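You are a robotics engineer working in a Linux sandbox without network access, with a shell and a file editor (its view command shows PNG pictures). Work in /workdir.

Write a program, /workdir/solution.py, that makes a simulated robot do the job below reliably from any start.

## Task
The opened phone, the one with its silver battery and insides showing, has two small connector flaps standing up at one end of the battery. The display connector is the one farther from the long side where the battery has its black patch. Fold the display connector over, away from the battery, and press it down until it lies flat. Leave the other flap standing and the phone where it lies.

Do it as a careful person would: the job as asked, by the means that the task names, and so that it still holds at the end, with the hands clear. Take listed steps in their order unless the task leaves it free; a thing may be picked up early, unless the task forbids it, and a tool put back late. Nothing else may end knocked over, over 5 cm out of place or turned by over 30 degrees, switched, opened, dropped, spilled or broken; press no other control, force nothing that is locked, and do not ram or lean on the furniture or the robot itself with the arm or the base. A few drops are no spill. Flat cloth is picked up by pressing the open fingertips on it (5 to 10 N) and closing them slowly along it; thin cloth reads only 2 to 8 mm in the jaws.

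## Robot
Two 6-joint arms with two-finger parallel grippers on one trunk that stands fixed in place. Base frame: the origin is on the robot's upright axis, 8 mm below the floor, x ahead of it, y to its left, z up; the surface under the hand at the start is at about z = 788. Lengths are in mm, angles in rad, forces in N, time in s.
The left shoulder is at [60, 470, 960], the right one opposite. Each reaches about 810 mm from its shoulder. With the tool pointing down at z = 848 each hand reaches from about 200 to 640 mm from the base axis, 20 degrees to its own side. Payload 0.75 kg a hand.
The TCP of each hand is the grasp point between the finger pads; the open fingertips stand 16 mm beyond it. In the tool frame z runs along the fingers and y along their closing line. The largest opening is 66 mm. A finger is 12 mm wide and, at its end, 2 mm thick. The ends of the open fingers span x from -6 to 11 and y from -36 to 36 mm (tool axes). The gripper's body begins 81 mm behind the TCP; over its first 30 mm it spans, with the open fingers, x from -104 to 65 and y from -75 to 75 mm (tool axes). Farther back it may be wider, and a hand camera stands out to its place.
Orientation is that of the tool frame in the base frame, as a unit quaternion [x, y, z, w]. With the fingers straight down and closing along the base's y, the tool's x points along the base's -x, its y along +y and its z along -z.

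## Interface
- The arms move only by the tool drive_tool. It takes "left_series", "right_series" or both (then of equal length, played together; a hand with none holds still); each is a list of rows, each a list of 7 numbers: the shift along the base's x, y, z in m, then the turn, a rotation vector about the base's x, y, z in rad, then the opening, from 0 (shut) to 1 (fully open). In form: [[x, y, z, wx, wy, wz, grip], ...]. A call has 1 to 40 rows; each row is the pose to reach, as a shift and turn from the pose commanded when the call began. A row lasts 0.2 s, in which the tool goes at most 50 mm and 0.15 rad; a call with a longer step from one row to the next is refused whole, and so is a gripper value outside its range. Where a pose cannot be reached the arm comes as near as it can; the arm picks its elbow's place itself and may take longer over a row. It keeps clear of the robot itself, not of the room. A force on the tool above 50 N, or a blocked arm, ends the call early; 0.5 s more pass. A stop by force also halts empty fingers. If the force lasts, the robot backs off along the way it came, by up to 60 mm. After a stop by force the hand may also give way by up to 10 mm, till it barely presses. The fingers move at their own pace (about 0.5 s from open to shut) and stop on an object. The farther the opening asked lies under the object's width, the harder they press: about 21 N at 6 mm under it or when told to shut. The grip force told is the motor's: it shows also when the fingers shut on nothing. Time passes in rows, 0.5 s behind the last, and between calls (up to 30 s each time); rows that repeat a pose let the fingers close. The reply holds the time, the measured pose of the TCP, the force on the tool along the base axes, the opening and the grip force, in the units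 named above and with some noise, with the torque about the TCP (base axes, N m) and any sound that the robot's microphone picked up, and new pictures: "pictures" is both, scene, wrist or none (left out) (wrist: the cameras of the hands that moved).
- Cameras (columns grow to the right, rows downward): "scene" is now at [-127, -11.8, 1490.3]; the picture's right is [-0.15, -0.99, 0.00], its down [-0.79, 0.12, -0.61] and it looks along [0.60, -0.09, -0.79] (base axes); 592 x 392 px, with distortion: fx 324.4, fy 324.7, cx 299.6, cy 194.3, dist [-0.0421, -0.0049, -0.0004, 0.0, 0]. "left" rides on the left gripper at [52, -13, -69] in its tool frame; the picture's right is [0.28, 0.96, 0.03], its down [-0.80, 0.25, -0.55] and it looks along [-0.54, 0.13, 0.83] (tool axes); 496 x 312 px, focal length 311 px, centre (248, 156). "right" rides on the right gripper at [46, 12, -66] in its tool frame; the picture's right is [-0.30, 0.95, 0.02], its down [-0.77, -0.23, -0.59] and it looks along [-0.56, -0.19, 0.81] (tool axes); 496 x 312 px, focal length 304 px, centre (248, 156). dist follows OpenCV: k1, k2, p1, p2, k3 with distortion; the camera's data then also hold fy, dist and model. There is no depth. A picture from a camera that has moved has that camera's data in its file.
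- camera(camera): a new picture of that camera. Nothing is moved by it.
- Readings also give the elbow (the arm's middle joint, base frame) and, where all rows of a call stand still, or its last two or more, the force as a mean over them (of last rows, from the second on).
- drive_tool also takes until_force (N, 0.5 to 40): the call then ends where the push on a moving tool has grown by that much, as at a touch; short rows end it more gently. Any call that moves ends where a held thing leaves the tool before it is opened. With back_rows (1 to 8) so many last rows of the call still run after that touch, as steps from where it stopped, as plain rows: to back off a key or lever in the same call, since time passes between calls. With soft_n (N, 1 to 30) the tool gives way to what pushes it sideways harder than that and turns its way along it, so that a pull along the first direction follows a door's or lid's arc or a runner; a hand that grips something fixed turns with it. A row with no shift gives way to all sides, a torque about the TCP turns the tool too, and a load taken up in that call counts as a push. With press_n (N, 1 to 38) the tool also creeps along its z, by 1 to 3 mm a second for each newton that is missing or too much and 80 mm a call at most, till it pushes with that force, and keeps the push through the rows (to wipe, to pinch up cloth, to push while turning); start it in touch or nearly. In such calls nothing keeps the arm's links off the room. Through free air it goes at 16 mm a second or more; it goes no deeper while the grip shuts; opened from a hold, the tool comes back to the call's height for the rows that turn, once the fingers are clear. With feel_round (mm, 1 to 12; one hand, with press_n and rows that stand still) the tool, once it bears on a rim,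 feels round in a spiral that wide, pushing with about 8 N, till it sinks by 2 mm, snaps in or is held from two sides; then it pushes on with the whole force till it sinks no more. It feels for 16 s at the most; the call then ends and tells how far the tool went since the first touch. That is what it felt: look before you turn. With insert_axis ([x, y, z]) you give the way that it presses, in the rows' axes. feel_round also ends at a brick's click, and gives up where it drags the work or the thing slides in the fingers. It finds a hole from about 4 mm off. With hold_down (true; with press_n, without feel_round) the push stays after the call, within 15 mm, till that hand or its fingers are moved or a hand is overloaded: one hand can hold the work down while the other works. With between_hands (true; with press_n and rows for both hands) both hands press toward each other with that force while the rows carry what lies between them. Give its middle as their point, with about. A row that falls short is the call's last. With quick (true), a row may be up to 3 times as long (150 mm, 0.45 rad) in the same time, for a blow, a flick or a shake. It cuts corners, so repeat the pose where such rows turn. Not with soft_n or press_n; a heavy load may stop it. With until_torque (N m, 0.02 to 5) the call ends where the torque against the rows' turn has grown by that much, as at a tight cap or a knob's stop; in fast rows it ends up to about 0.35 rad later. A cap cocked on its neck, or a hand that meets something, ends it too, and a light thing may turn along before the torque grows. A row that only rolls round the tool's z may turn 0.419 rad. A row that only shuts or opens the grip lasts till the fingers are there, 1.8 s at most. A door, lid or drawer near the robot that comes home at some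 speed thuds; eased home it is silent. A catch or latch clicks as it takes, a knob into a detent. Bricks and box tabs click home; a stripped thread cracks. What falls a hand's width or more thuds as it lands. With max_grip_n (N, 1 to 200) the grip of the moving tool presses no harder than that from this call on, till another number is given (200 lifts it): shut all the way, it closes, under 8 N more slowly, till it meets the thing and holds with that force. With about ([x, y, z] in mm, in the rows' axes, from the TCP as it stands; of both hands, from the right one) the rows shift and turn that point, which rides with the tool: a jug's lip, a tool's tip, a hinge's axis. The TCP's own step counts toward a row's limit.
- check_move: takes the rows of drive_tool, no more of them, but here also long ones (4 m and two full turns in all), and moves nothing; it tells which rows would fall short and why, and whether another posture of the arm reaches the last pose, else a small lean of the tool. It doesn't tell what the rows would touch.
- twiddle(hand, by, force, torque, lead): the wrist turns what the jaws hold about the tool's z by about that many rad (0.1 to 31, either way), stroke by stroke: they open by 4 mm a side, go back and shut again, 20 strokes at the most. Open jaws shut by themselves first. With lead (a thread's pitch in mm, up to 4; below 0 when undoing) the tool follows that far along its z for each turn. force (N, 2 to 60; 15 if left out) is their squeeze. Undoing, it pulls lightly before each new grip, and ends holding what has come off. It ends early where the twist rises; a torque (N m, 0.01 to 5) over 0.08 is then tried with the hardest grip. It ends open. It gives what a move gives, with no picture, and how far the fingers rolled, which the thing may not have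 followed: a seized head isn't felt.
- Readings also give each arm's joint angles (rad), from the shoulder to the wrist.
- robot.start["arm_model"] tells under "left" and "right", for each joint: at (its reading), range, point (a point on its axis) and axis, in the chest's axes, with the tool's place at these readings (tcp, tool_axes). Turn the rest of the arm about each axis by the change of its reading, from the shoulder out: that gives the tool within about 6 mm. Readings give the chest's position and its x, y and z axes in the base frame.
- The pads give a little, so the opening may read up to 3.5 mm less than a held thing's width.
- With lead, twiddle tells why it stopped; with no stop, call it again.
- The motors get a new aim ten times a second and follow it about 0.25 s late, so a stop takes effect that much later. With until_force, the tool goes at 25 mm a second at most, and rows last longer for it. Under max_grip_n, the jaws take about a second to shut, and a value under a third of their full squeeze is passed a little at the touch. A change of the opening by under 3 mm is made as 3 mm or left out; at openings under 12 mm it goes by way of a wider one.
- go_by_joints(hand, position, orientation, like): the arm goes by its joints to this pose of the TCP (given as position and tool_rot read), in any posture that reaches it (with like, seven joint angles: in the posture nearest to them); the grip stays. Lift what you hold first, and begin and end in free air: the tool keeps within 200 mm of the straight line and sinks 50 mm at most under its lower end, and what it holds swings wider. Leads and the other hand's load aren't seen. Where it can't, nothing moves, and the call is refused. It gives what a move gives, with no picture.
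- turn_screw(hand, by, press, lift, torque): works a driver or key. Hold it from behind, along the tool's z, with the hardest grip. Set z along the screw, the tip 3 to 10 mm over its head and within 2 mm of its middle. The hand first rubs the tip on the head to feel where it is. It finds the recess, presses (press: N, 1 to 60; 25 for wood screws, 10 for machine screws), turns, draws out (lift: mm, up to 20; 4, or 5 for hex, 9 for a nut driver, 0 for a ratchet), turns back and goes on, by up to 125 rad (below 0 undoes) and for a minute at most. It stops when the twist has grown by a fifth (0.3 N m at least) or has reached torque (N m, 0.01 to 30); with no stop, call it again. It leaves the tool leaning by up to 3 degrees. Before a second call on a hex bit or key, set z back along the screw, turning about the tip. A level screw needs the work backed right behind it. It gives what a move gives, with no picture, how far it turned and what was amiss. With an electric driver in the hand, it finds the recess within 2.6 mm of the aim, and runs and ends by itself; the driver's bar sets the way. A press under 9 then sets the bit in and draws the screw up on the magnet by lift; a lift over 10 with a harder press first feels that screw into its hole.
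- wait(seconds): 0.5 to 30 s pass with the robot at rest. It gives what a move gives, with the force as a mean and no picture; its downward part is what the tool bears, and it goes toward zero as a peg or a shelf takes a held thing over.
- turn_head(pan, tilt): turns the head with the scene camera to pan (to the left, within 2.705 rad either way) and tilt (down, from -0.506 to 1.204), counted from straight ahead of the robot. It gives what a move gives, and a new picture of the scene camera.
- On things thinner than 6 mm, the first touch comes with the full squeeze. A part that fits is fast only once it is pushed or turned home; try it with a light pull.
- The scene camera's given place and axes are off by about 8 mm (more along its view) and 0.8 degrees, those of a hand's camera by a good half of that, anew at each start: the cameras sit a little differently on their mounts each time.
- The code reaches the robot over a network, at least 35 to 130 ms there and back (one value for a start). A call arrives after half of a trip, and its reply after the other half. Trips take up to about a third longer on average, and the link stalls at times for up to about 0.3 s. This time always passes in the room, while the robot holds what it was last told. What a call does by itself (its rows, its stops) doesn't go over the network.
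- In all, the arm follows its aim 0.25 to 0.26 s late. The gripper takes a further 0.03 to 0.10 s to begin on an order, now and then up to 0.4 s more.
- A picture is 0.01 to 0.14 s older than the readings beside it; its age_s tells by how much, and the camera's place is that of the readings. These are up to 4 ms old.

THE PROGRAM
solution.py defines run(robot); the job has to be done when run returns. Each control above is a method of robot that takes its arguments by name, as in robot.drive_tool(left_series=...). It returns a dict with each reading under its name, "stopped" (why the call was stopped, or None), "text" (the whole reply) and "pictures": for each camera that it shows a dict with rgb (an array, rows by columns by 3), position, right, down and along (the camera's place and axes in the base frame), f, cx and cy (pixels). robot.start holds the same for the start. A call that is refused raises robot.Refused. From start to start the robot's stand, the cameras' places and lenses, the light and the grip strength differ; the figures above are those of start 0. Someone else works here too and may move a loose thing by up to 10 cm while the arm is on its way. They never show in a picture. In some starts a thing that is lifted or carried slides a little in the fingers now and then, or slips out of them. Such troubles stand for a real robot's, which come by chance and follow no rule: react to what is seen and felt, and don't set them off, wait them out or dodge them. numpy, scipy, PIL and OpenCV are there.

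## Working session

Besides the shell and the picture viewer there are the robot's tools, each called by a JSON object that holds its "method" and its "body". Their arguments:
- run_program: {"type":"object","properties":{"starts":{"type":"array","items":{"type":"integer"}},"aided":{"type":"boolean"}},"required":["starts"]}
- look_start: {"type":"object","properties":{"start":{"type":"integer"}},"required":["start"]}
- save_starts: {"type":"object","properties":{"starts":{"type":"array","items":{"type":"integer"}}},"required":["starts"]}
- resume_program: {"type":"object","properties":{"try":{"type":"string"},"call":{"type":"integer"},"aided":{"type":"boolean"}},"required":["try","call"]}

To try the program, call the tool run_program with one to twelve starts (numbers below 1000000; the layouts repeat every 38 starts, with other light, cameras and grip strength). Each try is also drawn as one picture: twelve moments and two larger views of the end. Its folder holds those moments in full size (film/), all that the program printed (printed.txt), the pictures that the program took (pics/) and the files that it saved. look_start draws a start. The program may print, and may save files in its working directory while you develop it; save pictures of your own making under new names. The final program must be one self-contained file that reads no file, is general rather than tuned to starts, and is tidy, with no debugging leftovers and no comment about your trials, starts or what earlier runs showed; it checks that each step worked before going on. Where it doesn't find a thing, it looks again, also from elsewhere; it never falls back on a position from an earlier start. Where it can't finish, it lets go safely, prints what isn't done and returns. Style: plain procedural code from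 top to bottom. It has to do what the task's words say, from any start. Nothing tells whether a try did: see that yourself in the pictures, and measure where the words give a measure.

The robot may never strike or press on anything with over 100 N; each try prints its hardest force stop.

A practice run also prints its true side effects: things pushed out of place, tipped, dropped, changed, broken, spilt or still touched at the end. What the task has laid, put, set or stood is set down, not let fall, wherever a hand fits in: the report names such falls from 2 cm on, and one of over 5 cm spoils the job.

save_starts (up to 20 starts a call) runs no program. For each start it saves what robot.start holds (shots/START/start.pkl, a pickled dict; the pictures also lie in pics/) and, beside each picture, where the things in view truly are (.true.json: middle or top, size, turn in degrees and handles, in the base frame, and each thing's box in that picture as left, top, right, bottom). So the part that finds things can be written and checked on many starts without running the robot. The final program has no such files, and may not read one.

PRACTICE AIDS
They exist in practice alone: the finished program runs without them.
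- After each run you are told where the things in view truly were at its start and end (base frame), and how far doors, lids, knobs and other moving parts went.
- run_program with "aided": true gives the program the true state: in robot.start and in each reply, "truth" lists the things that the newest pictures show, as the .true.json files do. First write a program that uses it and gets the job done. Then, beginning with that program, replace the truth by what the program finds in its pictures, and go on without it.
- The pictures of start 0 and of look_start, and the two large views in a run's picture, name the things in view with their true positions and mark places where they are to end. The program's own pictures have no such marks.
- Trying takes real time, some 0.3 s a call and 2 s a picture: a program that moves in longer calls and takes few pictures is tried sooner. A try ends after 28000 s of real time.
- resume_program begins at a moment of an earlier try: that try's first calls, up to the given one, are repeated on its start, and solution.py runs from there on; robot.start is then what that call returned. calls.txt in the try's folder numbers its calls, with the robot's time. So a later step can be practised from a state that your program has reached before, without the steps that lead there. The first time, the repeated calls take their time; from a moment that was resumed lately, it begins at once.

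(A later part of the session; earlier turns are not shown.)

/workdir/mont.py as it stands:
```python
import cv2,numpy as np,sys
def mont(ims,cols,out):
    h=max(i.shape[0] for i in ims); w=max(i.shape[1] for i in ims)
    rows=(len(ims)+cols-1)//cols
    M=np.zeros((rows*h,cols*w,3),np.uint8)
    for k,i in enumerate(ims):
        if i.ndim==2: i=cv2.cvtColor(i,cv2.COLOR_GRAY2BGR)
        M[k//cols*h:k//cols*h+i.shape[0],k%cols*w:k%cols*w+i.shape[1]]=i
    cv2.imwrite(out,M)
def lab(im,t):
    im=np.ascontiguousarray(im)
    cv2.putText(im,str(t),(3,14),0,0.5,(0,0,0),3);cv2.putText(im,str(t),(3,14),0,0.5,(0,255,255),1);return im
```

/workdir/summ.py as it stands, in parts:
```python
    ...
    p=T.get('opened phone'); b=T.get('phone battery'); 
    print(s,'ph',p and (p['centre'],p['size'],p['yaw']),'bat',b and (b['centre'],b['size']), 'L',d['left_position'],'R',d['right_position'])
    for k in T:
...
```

View /workdir/v/a.png

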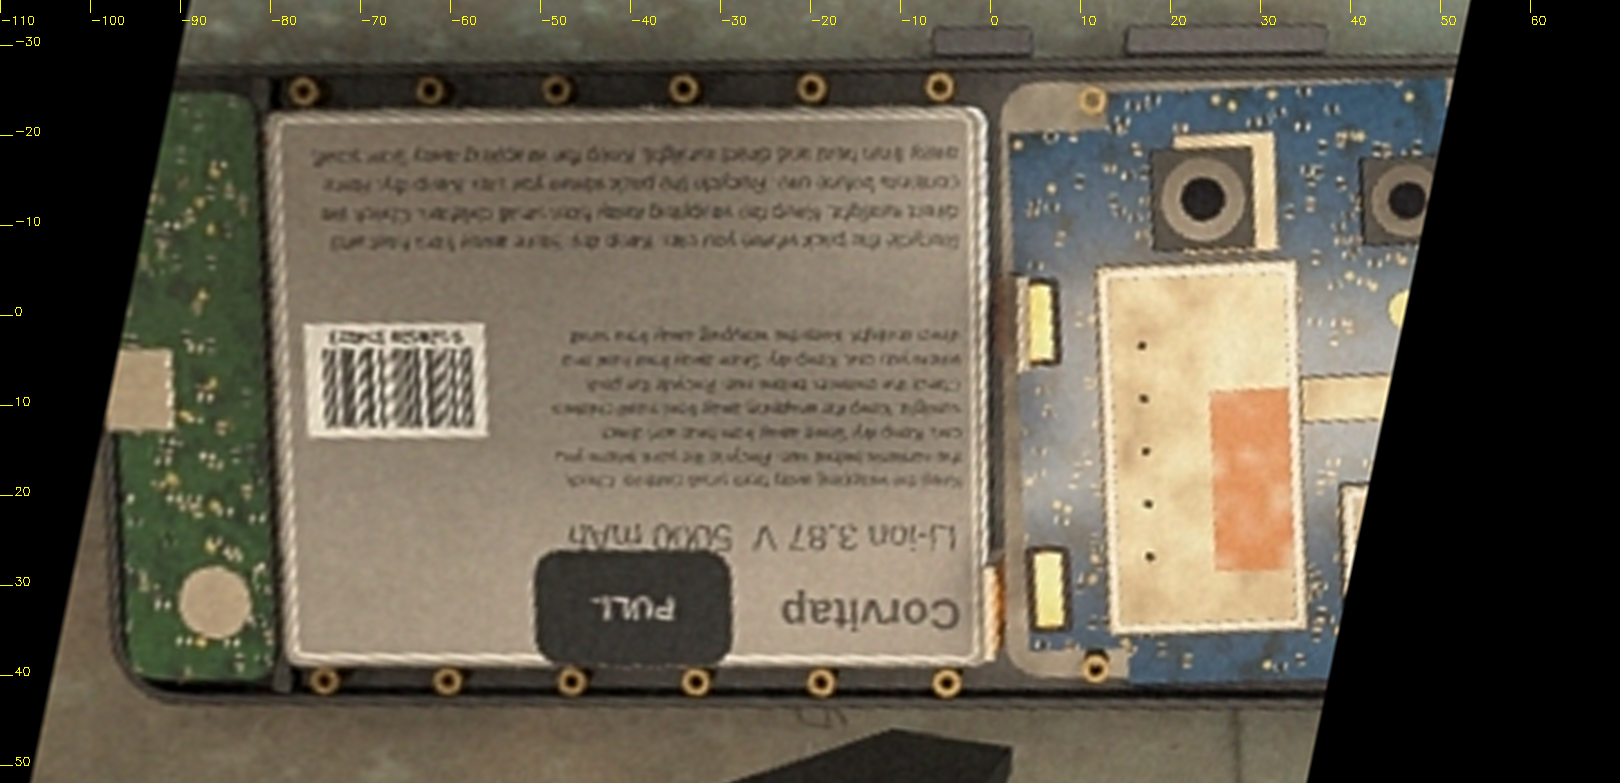

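```bash
cd /workdir; cat > vis.py <<'E'
import numpy as np, cv2
from scipy.spatial.transform import Rotation as R
DARK=(55,52,52);GREEN=(50,90,50);BLUE=(45,85,125);SILVER=(150,148,148);WHITE=(215,212,210);TIN=(190,175,150);BRASS=(165,130,80);BLACK=(25,25,25);GREY=(110,105,100);RED=(200,120,90)
# x y z w l radius turn depth colour
PHONE=[
[8,-20.5,0,72,161,8,0,0,DARK],
[8,-90,-1,66,16,2,0,0,GREEN],
[8.5,-95,0,9,8,0,0,0,TIN],
[32,-87,0,8,8,9,0,0,TIN],
[8,7.5,-1,66,12.5,4,0,0,GREY],
[8.5,8.5,-.5,58,12,0,1.8,0,BLUE],
[8,34.8,-.5,66,42,0,1.8,0,BLUE],
[8,-40.5,2,62,79,2,0,0,WHITE],
[8,-40.5,2,59.4,76.4,1,0,0,SILVER],
[7.2,-66.4,2,12.5,20.2,0,0,0,WHITE],
[8,-66,2,8.6,17,0,0,0,GREY],
[32.6,-40.5,2,12.7,22,3,0,0,DARK],
[14.6,23.5,1,40.7,21.7,0,1.8,0,TIN],
[18.3,28.7,1,20,8.5,0,1.8,0,RED],
[9.3,42.3,0,5,15.5,0,1.8,0,TIN],
[25.5,45,1,14,12,0,1.8,0,TIN],
[25.5,45,1,11.5,9.5,0,1.8,0,GREY],
[-.5,46.5,0,4.6,4.6,9,0,0,TIN],
[-13.7,26,0,13,11,0,1.8,0,TIN],
[-12.9,23.5,3,11,11,0,1.8,3,DARK],
[-12.9,23.5,3,9,9,9,0,0,(85,80,80)],
[-12.9,23.5,3,4.8,4.8,9,0,0,BLACK],
[-12.8,46.3,3,10,10,0,1.8,3,DARK],
[-12.8,46.3,3,8,8,9,0,0,(85,80,80)],
[-12.8,46.3,3,4.4,4.4,9,0,0,BLACK],
]
for x,y in [(x,-5.5-14*k) for x in (-25,41) for k in range(6)]+[(-23.5,11.5),(39.5,11.5),(-23.5,55),(39.5,55)]:
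    PHONE+=[[x,y,.5,3.2,3.2,9,0,0,BRASS],[x,y,.5,1.5,1.5,9,0,0,BLACK]]
def outline(s):
    x,y,z,w,l,r,turn,depth=s[:8]
    r=min(r,w/2,l/2)
    a=np.radians(np.arange(4)[:,None]*90+np.linspace(0,90,6))
    c=np.array([[1,1],[-1,1],[-1,-1],[1,-1]])*[w/2-r,l/2-r]
    p=((c[:,0,None]+1j*c[:,1,None]+r*np.exp(1j*a))*np.exp(1j*np.radians(turn))).ravel()
    top=np.c_[p.real+x,p.imag+y,np.full(len(p),z)]
    return np.r_[top,top-[0,0,depth]] if depth else top
def pose(Rm,t):
    T=np.eye(4);T[:3,:3]=Rm;T[:3,3]=t;return T
def campose(p): 
    return pose(R.from_matrix(np.array([p['right'],p['down'],p['along']]).T).as_matrix(),p['position'])
def ap(T,X): return np.asarray(X)@T[:3,:3].T+T[:3,3]
def proj(p,X):
    z=np.maximum(X[...,2],1.)
    x=X[...,0]/z;y=X[...,1]/z
    if 'dist' in p:
        k1,k2,p1,p2,k3=p['dist'];r=np.minimum(x*x+y*y,3);g=1+r*(k1+r*(k2+r*k3))
        x,y=x*g+2*p1*x*y+p2*(r+2*x*x),y*g+p1*(r+2*y*y)+2*p2*x*y
    return np.stack([p['f']*x+p['cx']-.5,p.get('fy',p['f'])*y+p['cy']-.5],-1)
def render(topix,size,M=None,ss=3):
    M=PHONE if M is None else M
    im=np.zeros((size[0]*ss,size[1]*ss,4),np.uint8);im[...,:3]=(100,103,97)
    for s in M:
        uv=np.round(((topix(outline(s))+.5)*ss-.5)*16).clip(-3e5,3e5).astype(np.int32)
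        cv2.fillConvexPoly(im,cv2.convexHull(uv),tuple(s[8])+(255,),cv2.LINE_8,4)
    im=cv2.resize(im,size[::-1],interpolation=cv2.INTER_AREA)
    return im[...,:3],im[...,3]>127
def blur(a,s): return cv2.GaussianBlur(a,(0,0),s)
def contrast(rgb,mask,s):
    m=cv2.merge([mask.astype(np.float32)]*3)
    a=np.sqrt(rgb.astype(np.float32))*m
    wide=blur(m,3*s)+1e-4
    d=(blur(a,s)/(blur(m,s)+1e-4)-blur(a,3*s)/wide)*m
    return d/np.sqrt(blur((d*d).mean(2),3*s)/wide[...,0]+.15)[...,None]
def onplane(p,T,z=1.):
    v,u=np.indices(p['rgb'].shape[:2])
    d=np.stack([(u+.5-p['cx'])/p['f'],(v+.5-p['cy'])/p['f'],np.ones(u.shape)],-1)
    return d*((z+T[:3,2]@T[:3,3])/np.minimum(d@T[:3,2],-1e-3))[...,None]
def fit(p,T,free,sig=(6,6,6,6,4,4,4,2.5,2.5,2.5,1.5,1.5,1,1,1,1),M=None):
    size=p['rgb'].shape[:2]
    for s in sig:
        im,m=render(lambda X:proj(p,ap(T,X)),size,M)
        C=onplane(p,T);X=ap(np.linalg.inv(T),C)
        m=(cv2.dilate(m.astype(np.uint8),np.ones((int(2*s)*2+1,)*2))>0) if s>2 else m&(abs(X[...,0]-8)<35.5)
        m&=free
        if s<2:
            h=np.zeros(size,np.uint8)
            for x in (0,30): cv2.fillConvexPoly(h,cv2.convexHull(proj(p,ap(T,outline([x,4,9,12,12,0,0,9]))).astype(np.int32)),1)
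            m&=h==0
        if m.sum()<500: return T,0
        a=contrast(im,m,s);b=contrast(p['rgb'],m,s)
        k=cv2.erode(m.astype(np.uint8),np.ones((3,3)))>0
        ab=blur((a*b).sum(2),3*s);w=(ab/np.sqrt(blur((a*a).sum(2),3*s)*blur((b*b).sum(2),3*s)+1e-3)).clip(0.1,1)[k]**(1 if s>2 else 2)
        gy,gx=np.gradient(a,axis=(0,1));hy,hx=np.gradient(b,axis=(0,1))
        c=C[k];mid=c.mean(0)
        def jac(gx,gy):
            g=np.stack([gx[k],gy[k],-(gx[k]*c[:,:1]+gy[k]*c[:,1:2])/c[:,2:]],-1)*(p['f']/c[:,2])[:,None,None]
            return np.concatenate([g,np.cross((c-mid)[:,None],g)/50],-1).reshape(-1,6)
        J=jac(gx,gy);W=np.repeat(w,3)[:,None]
        H=(J*W).T@J
        H=H+np.eye(6)*np.trace(H)*(3e-3 if s>3 else 1e-5)
        d=np.linalg.solve(H,(J*W).T@(a-b)[k].ravel())*1.3
        r=R.from_rotvec(d[3:]/50).as_matrix()
        T=pose(r,mid-r@mid+d[:3])@T
    return T,float((a*b)[k].sum()/np.sqrt((a*a)[k].sum()*(b*b)[k].sum()))
def search(p,centre,half,z,cell,free=None,yaws=range(0,360,6),scales=(1,),soft=.7):
    n=int(half/cell)
    g=np.arange(-n,n+1)*cell
    X=np.stack(list(np.meshgrid(g+centre[0],g+centre[1],indexing='ij'))+[np.full((len(g),)*2,z)],-1)
    C=ap(np.linalg.inv(campose(p)),X);uv=proj(p,C).astype(np.float32)
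    px=cell*p['f']/np.linalg.norm(C[n,n])
    top=cv2.remap(blur(p['rgb'],max(.3,.4*px)),uv,None,cv2.INTER_LINEAR)
    ok=cv2.remap((np.ones(p['rgb'].shape[:2]) if free is None else free).astype(np.uint8),uv,None,cv2.INTER_NEAREST)>0
    def feat(rgb,m):
        m=cv2.merge([m.astype(np.float32)]*3)
        a=np.log(rgb.astype(np.float32)+15)
        a=(a@np.array([[.33,.33,.33],[1,0,-1],[-.8,1.6,-.8]],np.float32).T)*m
        return (blur(a,soft)/(blur(m,soft)+1e-4)-blur(a,20/cell)/(blur(m,20/cell)+1e-4))*m
    F=feat(top,ok);E=(F*F).sum(2);okf=ok.astype(np.float32)
    h=int(100/cell);out=[]
    for yaw in yaws:
      for sc in scales:
        Rz=R.from_euler('z',yaw,degrees=True).as_matrix()
        im,m=render(lambda P:((P-[8,-20.5,0])@Rz.T)[:,:2]*sc/cell+h,(2*h+1,)*2)
        m=cv2.dilate(m.astype(np.uint8),np.ones((2*int(7/cell)+1,)*2)).astype(np.float32)
        t=feat(im,np.ones_like(m))*m[...,None]
        tt=(t*t).sum(2)
        S=cv2.matchTemplate(F,t,cv2.TM_CCORR)/np.sqrt((cv2.matchTemplate(E,m,cv2.TM_CCORR).clip(0)+.002*m.sum())*tt.sum())
        i,j=np.unravel_index(S.argmax(),S.shape)
        c=X[i+h,j+h];c=p['position']+(c-p['position'])/sc
        out.append((float(S.max()),yaw,pose(Rz,c-Rz@[8,-20.5,0]),c))
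    return sorted(out,key=lambda o:-o[0])
E
cat > t2.py <<'E'
from vis import *
import pickle,json,glob,time
def truth(s):
    T={}
    for f in glob.glob(f'/workdir/shots/{s}/pics/*.true.json'):
        for t in json.load(open(f))['things']: T.setdefault(t['name'],t)
    for k,o in (('opened phone',0),('phone battery',20),('main board',-49)):
        if k in T: 
            a=np.radians(T[k]['yaw']+180);return np.array(T[k]['centre'])+o*np.array([np.cos(a),np.sin(a),0]),T[k]['yaw']+90
    if 'display connector' in T: return np.array(T['display connector']['pivot'])+[8,-20,0],np.nan
    return np.full(3,np.nan),np.nan
if __name__=='__main__':
  for s in range(38):
    d=pickle.load(open(f'shots/{s}/start.pkl','rb'));t=time.time()
    o=search(d['pictures']['scene'],(480,0),420,790,3,soft=1)
    sec=[x for x in o if np.linalg.norm(x[3]-o[0][3])>40 or abs((x[1]-o[0][1]+180)%360-180)>40][0]
    c,y=truth(s)
    print(s,round(o[0][0],2),o[0][1],y,(o[0][3]-c).round(0),'2nd',round(sec[0],2),sec[1],(sec[3]-o[0][3]).round(0),round(time.time()-t,1))
E
python3 t2.py
```

```text
0 0.62 276 -5.0 [ 7. 12. -4.] 2nd 0.4 96 [ -6. -42.   0.] 0.8
1 0.62 270 1.0 [-9.  3. -5.] 2nd 0.43 90 [  0. -39.   0.] 0.8
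2 0.6 276 nan [-3.  1. -1.] 2nd 0.4 96 [ -3. -42.   0.] 0.8
3 0.58 270 -1.0 [-10.  -5.   2.] 2nd 0.4 90 [  0. -42.   0.] 0.8
4 0.6 276 -5.0 [-22.  21.   7.] 2nd 0.42 96 [ -3. -39.   0.] 0.8
5 0.62 276 -3.0 [-13.  -8.   2.] 2nd 0.42 90 [  0. -42.   0.] 0.8
6 0.59 276 -5.0 [-3. -9. -3.] 2nd 0.42 96 [ -3. -42.   0.] 0.8
7 0.63 270 0.0 [17. -5.  3.] 2nd 0.43 90 [  0. -42.   0.] 0.8
8 0.59 276 -4.0 [10. -9.  3.] 2nd 0.4 96 [ -3. -39.   0.] 0.8
9 0.6 270 0.0 [16.  3.  1.] 2nd 0.41 90 [  0. -42.   0.] 0.8
10 0.61 270 nan [ 1. -1.  3.] 2nd 0.42 90 [  3. -39.   0.] 0.8
11 0.61 276 -2.0 [-18.   9.   0.] 2nd 0.4 90 [ -3. -42.   0.] 0.8
12 0.61 282 -8.0 [-4. -5.  1.] 2nd 0.41 102 [ -6. -39.   0.] 0.8
13 0.62 276 -7.0 [-4.  1.  4.] 2nd 0.4 96 [ -3. -42.   0.] 0.8
14 0.58 270 -1.0 [-15.   1.   3.] 2nd 0.4 90 [  0. -39.   0.] 0.8
15 0.61 282 nan [ 13. -22.  -7.] 2nd 0.4 102 [ -6. -39.   0.] 0.8
16 0.66 276 -3.0 [  6. -10.   5.] 2nd 0.38 234 [36.  9.  0.] 0.8
17 0.62 264 5.0 [10. -6. -7.] 2nd 0.4 84 [  6. -39.   0.] 0.8
18 0.61 270 2.0 [19.  3. -8.] 2nd 0.42 90 [  0. -42.   0.] 0.8
19 0.61 270 2.0 [-12.   2.  10.] 2nd 0.41 90 [  0. -42.   0.] 0.9
20 0.63 276 -6.0 [-11.   7.   6.] 2nd 0.4 96 [ -6. -42.   0.] 0.8
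21 0.6 276 -5.0 [0. 9. 3.] 2nd 0.4 96 [ -3. -42.   0.] 0.8
22 0.59 276 nan [  2. -16.  11.] 2nd 0.41 96 [ -3. -42.   0.] 0.8
23 0.6 276 -3.0 [-2.  9.  7.] 2nd 0.42 90 [  0. -42.   0.] 0.8
24 0.63 270 3.0 [  9. -14.   4.] 2nd 0.43 90 [  0. -42.   0.] 0.8
25 0.61 276 -1.0 [ 3. -8.  9.] 2nd 0.42 96 [ -3. -39.   0.] 0.8
26 0.62 276 -1.0 [  8. -19.   6.] 2nd 0.41 90 [  0. -42.   0.] 0.8
27 0.62 270 6.0 [ 9.  5. -7.] 2nd 0.41 84 [  3. -39.   0.] 0.8
28 0.6 270 3.0 [10. -3.  5.] 2nd 0.41 90 [  0. -42.   0.] 0.8
29 0.56 276 -6.0 [-27.  -2.  10.] 2nd 0.4 96 [ -6. -39.   0.] 0.8
30 0.62 276 -6.0 [-13.   1.  11.] 2nd 0.38 96 [ -3. -39.   0.] 0.8
31 0.62 276 -2.0 [-12.  -0.   6.] 2nd 0.42 96 [ -3. -39.   0.] 0.8
32 0.6 270 nan [nan nan nan] 2nd 0.4 90 [  0. -42.   0.] 0.8
33 0.59 276 -3.0 [-7. -9. -4.] 2nd 0.42 90 [  0. -42.   0.] 0.8
34 0.6 276 -2.0 [-25.  26.   0.] 2nd 0.42 90 [  0. -42.   0.] 0.8
35 0.6 270 nan [nan nan nan] 2nd 0.39 90 [  3. -42.   0.] 0.8
36 0.6 270 4.0 [ 0. -5.  9.] 2nd 0.42 90 [  3. -42.   0.] 0.8
37 0.6 276 -6.0 [ 8.  4. -4.] 2nd 0.39 96 [ -3. -42.   0.] 0.8
```

```bash
cd /workdir; sed -i 's/@Rz.T)\[:,:2\]\*sc/@Rz.T)[:,1::-1]*sc/' vis.py; python3 t2.py | awk '{print $1,$2,$3,$4}' | tr '\n' ';'; cat > t3.py <<'E'
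from vis import *
from mont import *
import pickle,time
np.set_printoptions(suppress=True,linewidth=200)
V=[];ims=[]
for f,piv in (('runs/003_start0',(467,12,796)),('runs/004_start8',(394,-15,789))):
    L=[r for r in pickle.load(open(f+'/log.pkl','rb')) if 'right' in r['pictures']]
    for op in (0,1):
        S=[r for r in L if (r['right_finger_gap']>30)==op]
        mx=np.max([blur(r['pictures']['right']['rgb'],1).max(2) for r in S],0)
        free=cv2.erode(cv2.morphologyEx((mx>70).astype(np.uint8),cv2.MORPH_CLOSE,np.ones((15,15))),np.ones((7,7)))>0
        for r in S:
            p=r['pictures']['right'];t=time.time()
            o=search(p,piv,190,790,2,free,yaws=range(-18,19,6),scales=(.9,1,1.1),soft=1)
            T0=np.linalg.inv(campose(p))@o[0][2]
            T,sc=fit(p,T0,free)
            W=campose(p)@T
            print(len(V),round(o[0][0],2),o[0][1],o[0][2][:3,3].round(),round(sc,2),(W[:3,3]-piv).round(1),np.degrees(R.from_matrix(W[:3,:3]).as_rotvec()).round(1),round(time.time()-t,1))
            V.append([p,T,free,sc])
            im=p['rgb'][...,::-1].copy();im[~free]//=2;im=cv2.resize(im,None,fx=2,fy=2)
            for s in PHONE: cv2.polylines(im,[((proj(p,ap(T,outline(s)[:24]))*2+.5)*16).astype(np.int32)],True,(0,255,0),1,cv2.LINE_AA,4)
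            ims.append(lab(im,len(ims)))
pickle.dump(V,open('views.pkl','wb'))
mont([ims[k] for k in (0,14,26,29)],2,'v/a.png')
E
python3 t3.py
```

```text
0 0.83 354 -5.0;1 0.82 0 1.0;2 0.82 354 nan;3 0.8 0 -1.0;4 0.82 354 -5.0;5 0.81 0 -3.0;6 0.8 354 -5.0;7 0.83 0 0.0;8 0.79 0 -4.0;9 0.8 0 0.0;10 0.8 6 nan;11 0.81 0 -2.0;12 0.79 354 -8.0;13 0.83 354 -7.0;14 0.8 0 -1.0;15 0.81 354 nan;16 0.85 354 -3.0;17 0.83 6 5.0;18 0.78 0 2.0;19 0.81 0 2.0;20 0.83 354 -6.0;21 0.79 354 -5.0;22 0.8 354 nan;23 0.78 0 -3.0;24 0.78 6 3.0;25 0.78 0 -1.0;26 0.8 0 -1.0;27 0.82 6 6.0;28 0.81 6 3.0;29 0.75 354 -6.0;30 0.84 354 -6.0;31 0.81 354 -2.0;32 0.79 6 nan;33 0.78 0 -3.0;34 0.78 0 -2.0;35 0.79 6 nan;36 0.79 6 4.0;37 0.81 354 -6.0;0 0.54 0 [462.   2. 803.] 0.54 [-0.  -8.8 -1.9] [-2.  -2.2 -3.1] 2.0
1 0.29 -6 [474.  18. 780.] 0.17 [ 3.  -0.2 -4.5] [ -0.2 -16.1  -3.6] 1.9
2 0.23 -6 [475.  17. 780.] 0.16 [ 0.  -1.1 -1. ] [ -7.5 -13.1  -4.7] 1.9
3 0.37 0 [465.   6. 799.] 0.41 [-7.7 -2.7 10.1] [-0.9  2.7 -2.7] 1.9
4 0.39 -6 [469.   6. 802.] 0.5 [-6.8 -4.6  9.6] [-1.7  5.1 -2.7] 1.9
5 0.35 6 [480.   9. 779.] 0.24 [ 4.2 -6.2  6.7] [-0.1 15.3 -0.5] 2.0
6 0.39 0 [464.   4. 802.] 0.57 [ 0.3 -6.5 -1.7] [-2.3 -2.  -2.7] 2.0
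7 0.17 0 [469.  10. 790.] 0.48 [ 0.2 -1.3 -0.8] [-3.2 -0.  -2.4] 2.0
8 0.29 0 [464.   8. 802.] 0.53 [ 1.1 -3.2 -1.9] [-2.5 -1.2 -2.4] 1.9
9 0.19 12 [465. -12. 780.] 0.26 [  0.3 -11.5  23.3] [21.2 -0.4 -0.6] 2.0
10 0.37 -6 [473.  11. 801.] 0.56 [ 3.1 -3.6 -2.6] [-2.6 -1.2 -2.6] 2.0
11 0.47 0 [465.  -4. 790.] 0.66 [ -1.5 -13.4  -7.7] [-2.1 -2.7 -3.5] 1.9
12 0.52 0 [462.   5. 803.] 0.54 [-0.1 -5.  -2.8] [-3.  -1.6 -3. ] 2.1
13 0.58 0 [464.   5. 802.] 0.56 [ 1.5 -5.2 -1.8] [-2.7 -2.2 -2.9] 2.2
14 0.58 0 [466.   8. 799.] 0.56 [-0.  -2.1 -0.6] [-2.9 -1.3 -2.5] 2.0
15 0.71 0 [471.   8. 790.] 0.55 [-0.2 -5.1 -2.4] [-2.9 -1.7 -3. ] 2.0
16 0.7 0 [463.   4. 801.] 0.48 [ 0.4 -5.3 -1. ] [-3.1 -1.9 -3. ] 2.0
17 0.71 0 [471.   6. 790.] 0.58 [ 0.8 -7.4 -1.9] [-2.8 -2.  -3.1] 2.0
18 0.61 0 [471.   8. 790.] 0.54 [ 1.5 -6.7 -1.1] [-2.9 -2.  -3.1] 2.1
19 0.46 -6 [470.  10. 802.] 0.56 [ 0.9 -3.2 -2.1] [-2.6 -1.1 -2.5] 1.9
20 0.55 0 [466.   8. 801.] 0.57 [ 2.6 -3.1 -1.6] [-3.3 -1.2 -2.9] 2.0
21 0.35 -6 [473.   9. 802.] 0.57 [ 3.2 -3.9 -2.9] [-2.9 -1.  -2.8] 1.8
22 0.42 -6 [473.   9. 801.] 0.49 [ 4.2 -3.1 -1. ] [-2.9 -0.1 -3.2] 1.9
23 0.65 -6 [400.  -8. 790.] 0.55 [3.8 5.5 1.3] [ 1.4 -4.7 -2.5] 2.1
24 0.67 0 [396. -10. 790.] 0.52 [2.6 4.2 0.8] [ 1.2 -5.1 -2.4] 2.1
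25 0.62 -6 [396. -10. 790.] 0.47 [1.4 3.9 2.5] [ 1.1 -4.7 -2.5] 2.0
26 0.55 -6 [396.  -8. 790.] 0.42 [0.  3.9 3.2] [ 1.  -4.3 -2.4] 1.9
27 0.51 0 [394.   6. 790.] 0.77 [ 0.3 19.6  3.2] [ 0.6 -2.6 -1.7] 1.8
28 0.65 -6 [400.  -6. 790.] 0.61 [5.3 6.3 1.5] [ 1.4 -5.4 -2.4] 1.8
29 0.64 -6 [398.  -8. 790.] 0.55 [3.1 5.1 2.7] [ 1.  -5.  -2.5] 2.0
30 0.65 0 [393. -14. 800.] 0.52 [1.5 4.6 3.6] [ 0.8 -4.3 -2.4] 2.0
31 0.63 0 [393. -12. 800.] 0.54 [1.5 4.5 3.4] [ 1.2 -4.4 -2.3] 1.9
32 0.64 0 [388.  -9. 798.] 0.48 [-4.3  8.   5.7] [ 1.1 -3.4 -1.5] 2.0
33 0.61 0 [391. -11. 797.] 0.44 [-3.6  6.4  4.6] [ 0.8 -3.7 -2.3] 1.8
34 0.65 0 [389.  -7. 800.] 0.56 [-2.3  8.3  6.6] [ 1.7 -3.  -1. ] 2.0
35 0.63 0 [394.  -8. 790.] 0.55 [-0.5  7.5  6. ] [ 1.8 -2.5 -1.2] 2.0
```

View /workdir/v/a.png

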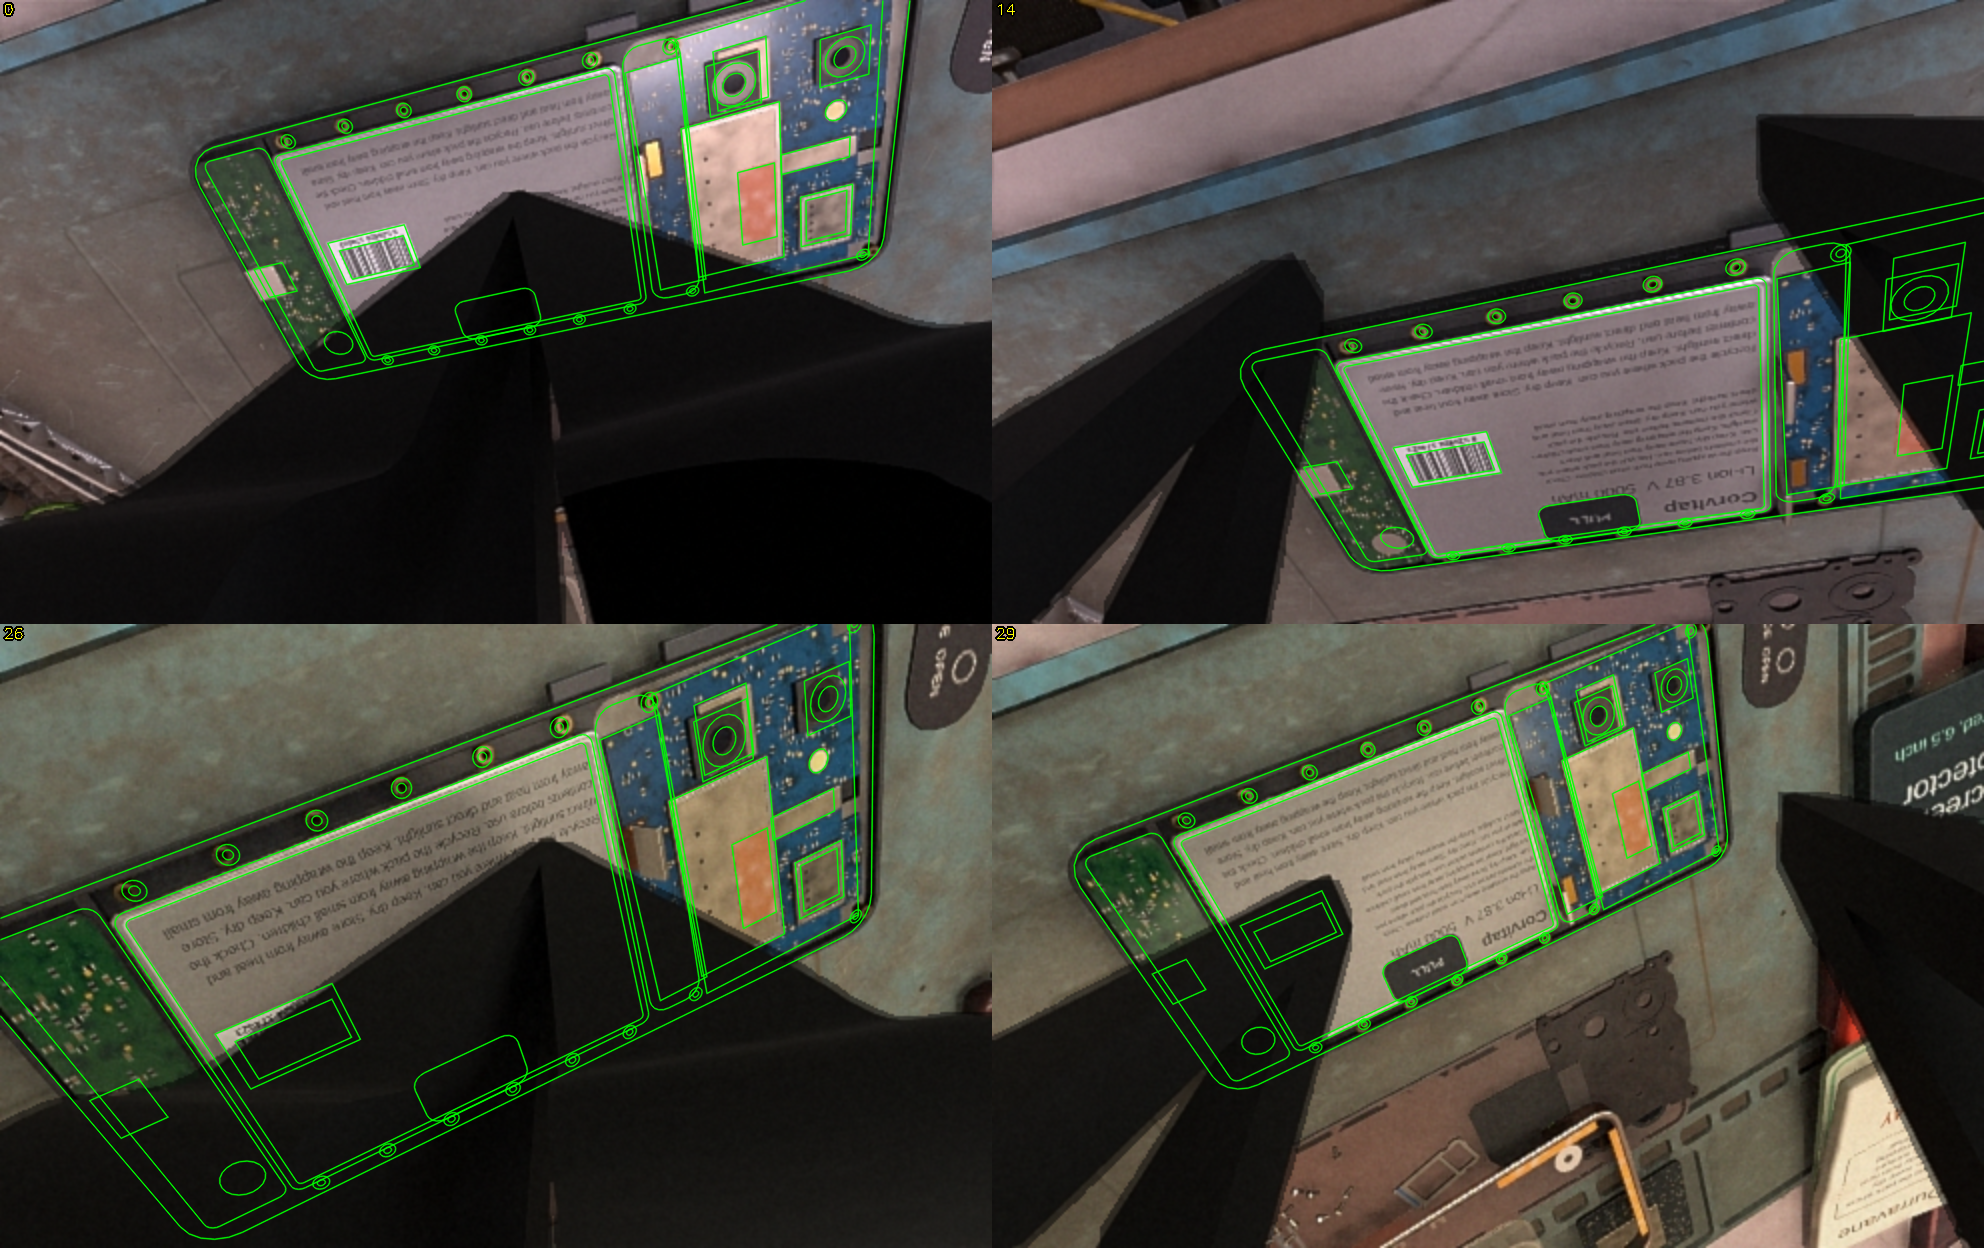

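```bash
cd /workdir; cat > ba.py <<'E'
from vis import *
import vis,pickle,copy
np.set_printoptions(suppress=True,linewidth=200)
V=[v for v in pickle.load(open('views.pkl','rb'))]
V=[v for k,v in enumerate(V) if k in (0,6,8,10,11,12,13,14,15,17,18,20,21) or k>=23]
B=[list(s) for s in PHONE[:25]]
names=[];x=[]
for i,s in enumerate(B):
    for j in range(5):
        if i in(0,7) or (i==8 and j<3) or (i in (9,10) and j==2) or (s[5]==9 and j==4): continue
        if (i,j) in ((13,2),(16,2),(5,2),(20,2),(21,2),(23,2),(24,2),(21,0),(21,1),(24,0),(24,1)):continue
        names.append((i,j));x.append(s[j])
n0=len(x)
x+=[-25,41,-5.5,14,.5,3.2,1.5, -23.5,11.5,39.5,11.5,-23.5,55,39.5,55,.5]
x=np.array(x,float);x0=x.copy()
def build(x):
    M=copy.deepcopy(B)
    for (i,j),v in zip(names,x): M[i][j]=v
    for s in M:
        if s[5]==9:s[4]=s[3]
    M[13][2]=M[12][2];M[16][2]=M[15][2];M[5][2]=M[6][2]
    M[20][2]=M[19][2];M[23][2]=M[22][2];M[21][:3]=M[20][:3];M[24][:3]=M[23][:3]
    e=x[n0:]
    for a,b,z in [(a,e[2]-e[3]*k,e[4]) for a in e[:2] for k in range(6)]+[(e[7+2*k],e[8+2*k],e[15]) for k in range(4)]:
        M+=[[a,b,z,e[5],e[5],9,0,0,BRASS],[a,b,z,e[6],e[6],9,0,0,BLACK]]
    return M
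for it,s in enumerate((1.6,1.3,1,1,1)):
    H=np.eye(len(x))*20;g=-20*(x-x0);sc=[]
    M=build(x);Ms=[(build(x+.2*e),build(x-.2*e)) for e in np.eye(len(x))]
    for v in V:
        p,T,free,_=v
        T,c=fit(p,T,free,(1.5,1,1,1),M);v[1]=T;sc.append(c)
        size=p['rgb'].shape[:2];tp=lambda X:proj(p,ap(T,X))
        im,m=render(tp,size,M);C=onplane(p,T);X=ap(np.linalg.inv(T),C)
        m=m&free&(abs(X[...,0]-8)<35.5)
        h=np.zeros(size,np.uint8)
        for xx in (0,30): cv2.fillConvexPoly(h,cv2.convexHull(tp(outline([xx,4,9,12,12,0,0,9])).astype(np.int32)),1)
        m&=h==0
        k=cv2.erode(m.astype(np.uint8),np.ones((3,3)))>0
        a=contrast(im,m,s);b=contrast(p['rgb'],m,s)
        w=(blur((a*b).sum(2),3*s)/np.sqrt(blur((a*a).sum(2),3*s)*blur((b*b).sum(2),3*s)+1e-3)).clip(0.3,1)[k]
        gy,gx=np.gradient(a,axis=(0,1));c=C[k];mid=c.mean(0)
        G=np.stack([gx[k],gy[k],-(gx[k]*c[:,:1]+gy[k]*c[:,1:2])/c[:,2:]],-1)*(p['f']/c[:,2])[:,None,None]
        Jp=np.concatenate([G,np.cross((c-mid)[:,None],G)/50],-1).reshape(-1,6)
        W=np.repeat(w,3)[:,None].astype(np.float32)
        Js=np.stack([(contrast(render(tp,size,A)[0],m,s)-a)[k].ravel()/.2 for A,_ in Ms],1)*W
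        Q=np.linalg.qr(Jp*W)[0].astype(np.float32);Js-=Q@(Q.T@Js)
        H+=Js.T@Js;g+=Js.T@((b-a)[k].ravel()*W[:,0])
    d=np.linalg.solve(H,g)*2;x+=d.clip(-.8,.8)
    print(it,np.mean(sc),abs(d).mean(),abs(d).max(),flush=True)
    pickle.dump((build(x),V,x),open('ba.pkl','wb'))
for s in build(x)[:25]: print(np.round(s[:8],2),s[8])
print(x[n0:].round(2))
E
(timeout 3000 python3 ba.py > ba.log 2>&1 &) ; python3 - <<'E'
import pickle,sys
sys.path.insert(0,'/workdir')
from vis import *
from mont import *
ims=[]
for s in range(0,12):
    d=pickle.load(open(f'/workdir/shots/{s}/start.pkl','rb'));p=d['pictures']['right']
    T=np.linalg.inv(campose(p))@pose(R.from_quat(d['right_tool_rot']).as_matrix(),d['right_position'])
    for y in (-33,33):
        uv=proj(p,ap(T,[[0,y,16],[-6,y,16],[6,y,16]]));c=uv[0].round().astype(int)
        im=cv2.getRectSubPix(p['rgb'][...,::-1].copy(),(71,71),tuple(map(float,c)))
        im=cv2.resize((255*(im/255)**.6).astype(np.uint8),None,fx=4,fy=4,interpolation=cv2.INTER_CUBIC)
        for q in uv: cv2.circle(im,tuple(((q-c+35.5)*4).astype(int)),2,(0,255,0),-1)
        ims.append(lab(im,s))
mont(ims,6,'/workdir/v/a.png')
E
```

```text
(no output)
```

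View /workdir/v/a.png

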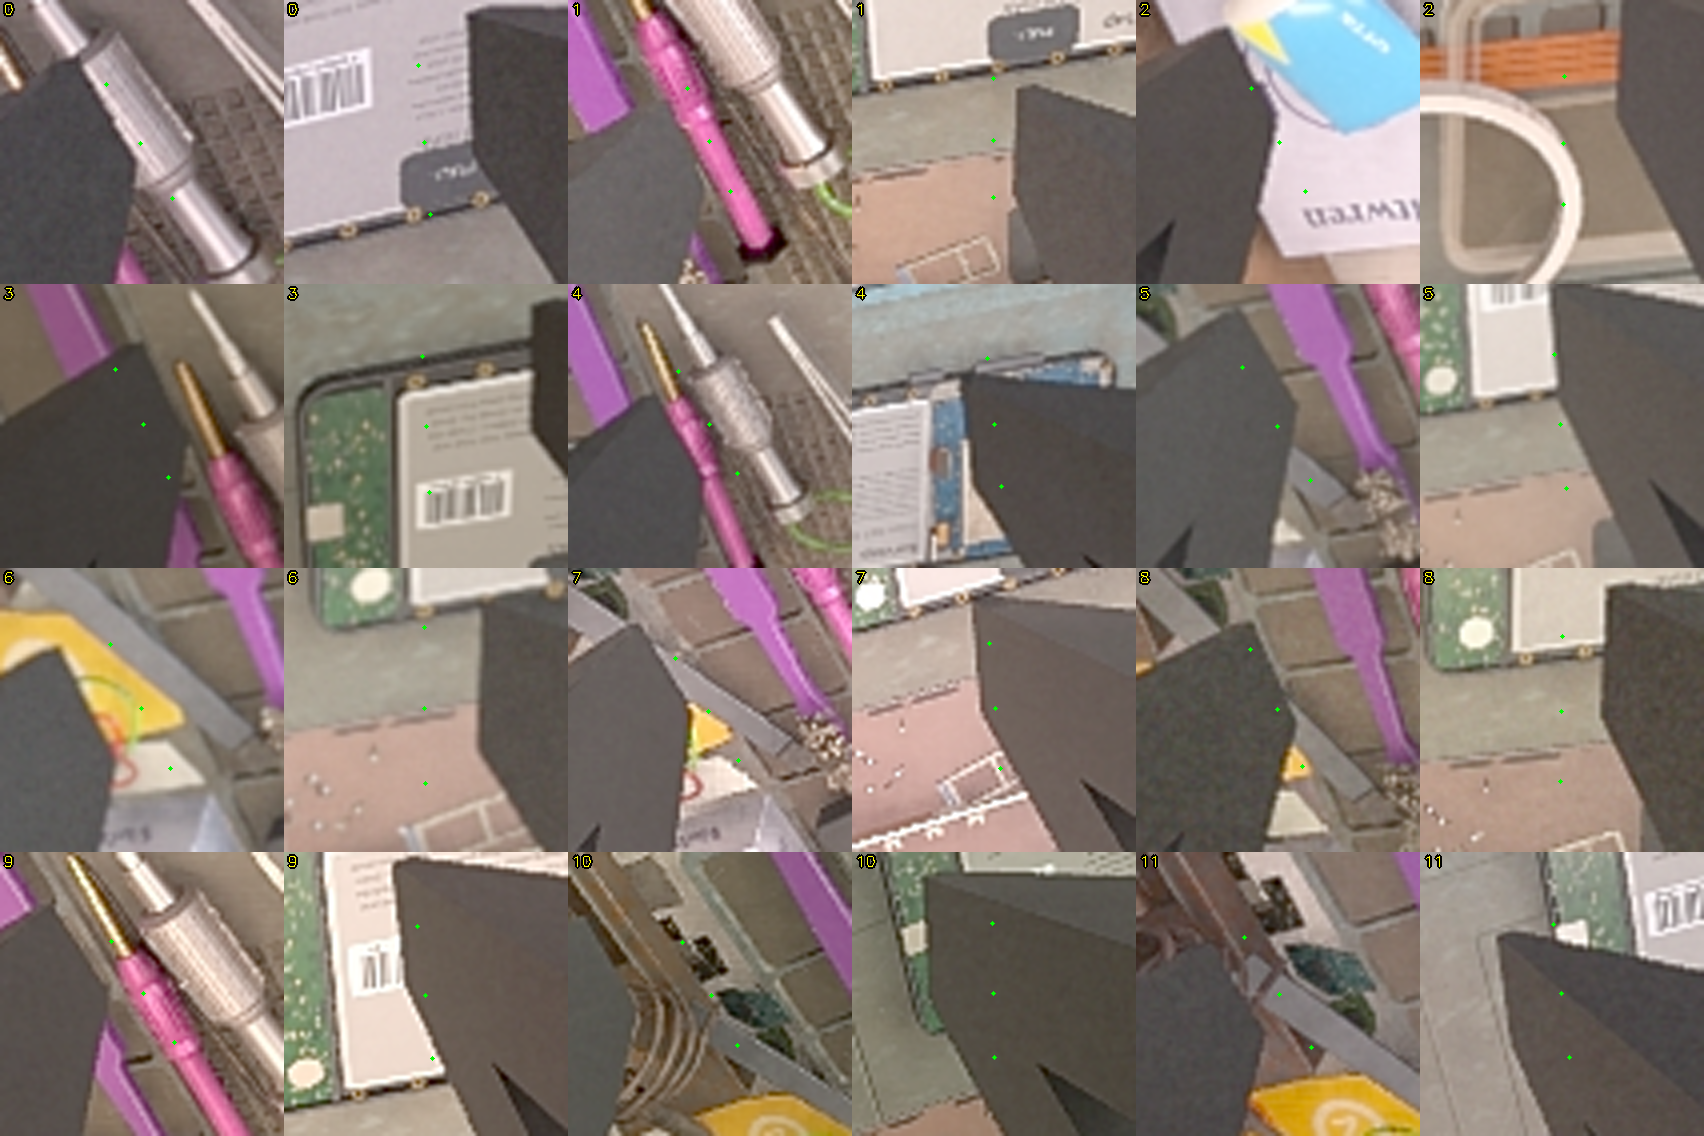

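```bash
cd /workdir; cat > fing.py <<'E'
from vis import *
from mont import *
import pickle
from scipy.ndimage import map_coordinates
from scipy.optimize import least_squares
np.set_printoptions(suppress=True,linewidth=200)
def edges(g):
    # g: A(3) B(3) C(3) D(3) E(3) for +y finger
    P=np.reshape(g,(5,3));t=np.linspace(.15,.85,10)[:,None];X=[];D=[]
    for sg in (1,-1):
        for i in (0,2,3):
            a,b=P[i]*[1,sg,1],P[i+1]*[1,sg,1]
            X.append(a+(b-a)*t);D.append(np.tile(sg*(b-a)/np.linalg.norm(b-a),(10,1)))
    return np.concatenate(X),np.concatenate(D)
def sample(im,uv): return map_coordinates(im,[uv[...,1],uv[...,0]],order=1,mode='nearest')
def normals(p,T,X,D):
    uv=proj(p,ap(T,X));d=proj(p,ap(T,X+D))-uv;d/=np.linalg.norm(d,axis=1)[:,None]
    return uv,np.c_[-d[:,1],d[:,0]]
def coarse(p,T,g,grey):
    X,D=edges(g);uv,n=normals(p,T,X,D)
    L=np.log(blur(grey,1)+10)
    o=np.mgrid[-10:10.1:.5,-10:10.1:.5,-12:12.1:1.5].reshape(3,-1).T
    uv=proj(p,ap(T,X)+o[:,None])
    i=sample(L,uv-2.5*n);S=(sample(L,uv+2.5*n)-i).clip(-.5,.5).mean(1)-.5*i.std(1)
    return o[S.argmax()],S.max()
def measure(p,T,g,grey):
    X,D=edges(g);uv,n=normals(p,T,X,D)
    s=np.arange(-4,4.01,.25);G=blur(grey,.7)
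    q=uv[:,None]+n[:,None]*s[:,None]
    gr=sample(G,q+.5*n[:,None])-sample(G,q-.5*n[:,None])
    k=(gr/(sample(G,q-n[:,None])+10)**2).argmax(1)
    w=gr.clip(0)**2*(abs(s-s[k][:,None]-.5)<=1.5)
    return uv+n*((w*s).sum(1)/(w.sum(1)+1e-6))[:,None],n,(gr.max(1)/8).clip(0,1)
if __name__=='__main__':
    g=np.array([-10,40,2, -6,35,16, -6,33,16, 2.5,33,16, 10,33,2.]);g0=g.copy()
    Vs=[]
    for s in range(38):
        d=pickle.load(open(f'shots/{s}/start.pkl','rb'))
        for h in ('left','right'):
            p=d['pictures'][h];T=np.linalg.inv(campose(p))@pose(R.from_quat(d[h+'_tool_rot']).as_matrix(),d[h+'_position'])
            Vs.append([p,T,p['rgb'].astype(np.float32).mean(2),np.zeros(6),0])
    def TT(T,o): return pose(R.from_rotvec(o[3:]).as_matrix(),o[:3])@T
    for it in range(5):
        if it in(0,2):
            for v in Vs: o,v[4]=coarse(v[0],v[1],g,v[2]);v[3]=np.r_[o,0,0,0]
        U=[v for v in Vs if v[4]>.3]
        Ms=[measure(v[0],TT(v[1],v[3]),g,v[2]) for v in U]
        def res(x):
            X,_=edges(x[:15]);r=[(x[:15]-g0)*np.array([.1,.1,10, 1,3,1, .1,30,.1, .1,30,.1, .1,30,10]),[10*(x[3]-x[6]),10*(x[5]-x[8])]]
            for k,(v,(q,n,w)) in enumerate(zip(U,Ms)):
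                o=x[15+6*k:21+6*k];e=((proj(v[0],ap(TT(v[1],o),X))-q)*n).sum(1)*w/.4
                r+=[e/(1+e*e/4)**.4,o/[2.5,2.5,3,.006,.006,.006]]
            return np.concatenate(r)
        S=np.zeros((17+66*len(U),15+6*len(U)));S[:,:15]=1
        for k in range(len(U)): S[17+66*k:83+66*k,15+6*k:21+6*k]=1
        x=least_squares(res,np.r_[g,np.concatenate([v[3] for v in U])],jac_sparsity=S,x_scale='jac',max_nfev=40).x
        g=x[:15];O=x[15:].reshape(-1,6)
        for v,o in zip(U,O): v[3]=o
        print(len(U),np.median(abs(res(x)))*.4,g.round(2),O.mean(0).round(3),O.std(0).round(3),abs(O).max(0).round(1),flush=True)
    ims=[]
    for v in U[:12]:
        p=v[0];T=TT(v[1],v[3]);uv=proj(p,ap(T,edges(g)[0]))
        for y in (-33,33):
            c=proj(p,ap(T,[[0,y,16]]))[0].round()
            im=cv2.getRectSubPix(p['rgb'][...,::-1].copy(),(91,91),tuple(map(float,c)))
            im=cv2.resize((255*(im/255)**.6).astype(np.uint8),None,fx=2,fy=2,interpolation=cv2.INTER_CUBIC)
            for q in uv: cv2.circle(im,tuple(((q-c+45.5)*2).astype(int)),1,(0,255,0),-1)
            ims.append(im)
    mont(ims,8,'v/a.png')
E
OMP_NUM_THREADS=1 python3 fing.py; cat ba.log
```

```text
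Traceback (most recent call last):
  File "/workdir/fing.py", line 56, in <module>
    x=least_squares(res,np.r_[g,np.concatenate([v[3] for v in U])],jac_sparsity=S,x_scale='jac',max_nfev=40).x
                                ~~~~~~~~~~~~~~^^^^^^^^^^^^^^^^^^^
ValueError: need at least one array to concatenate
```

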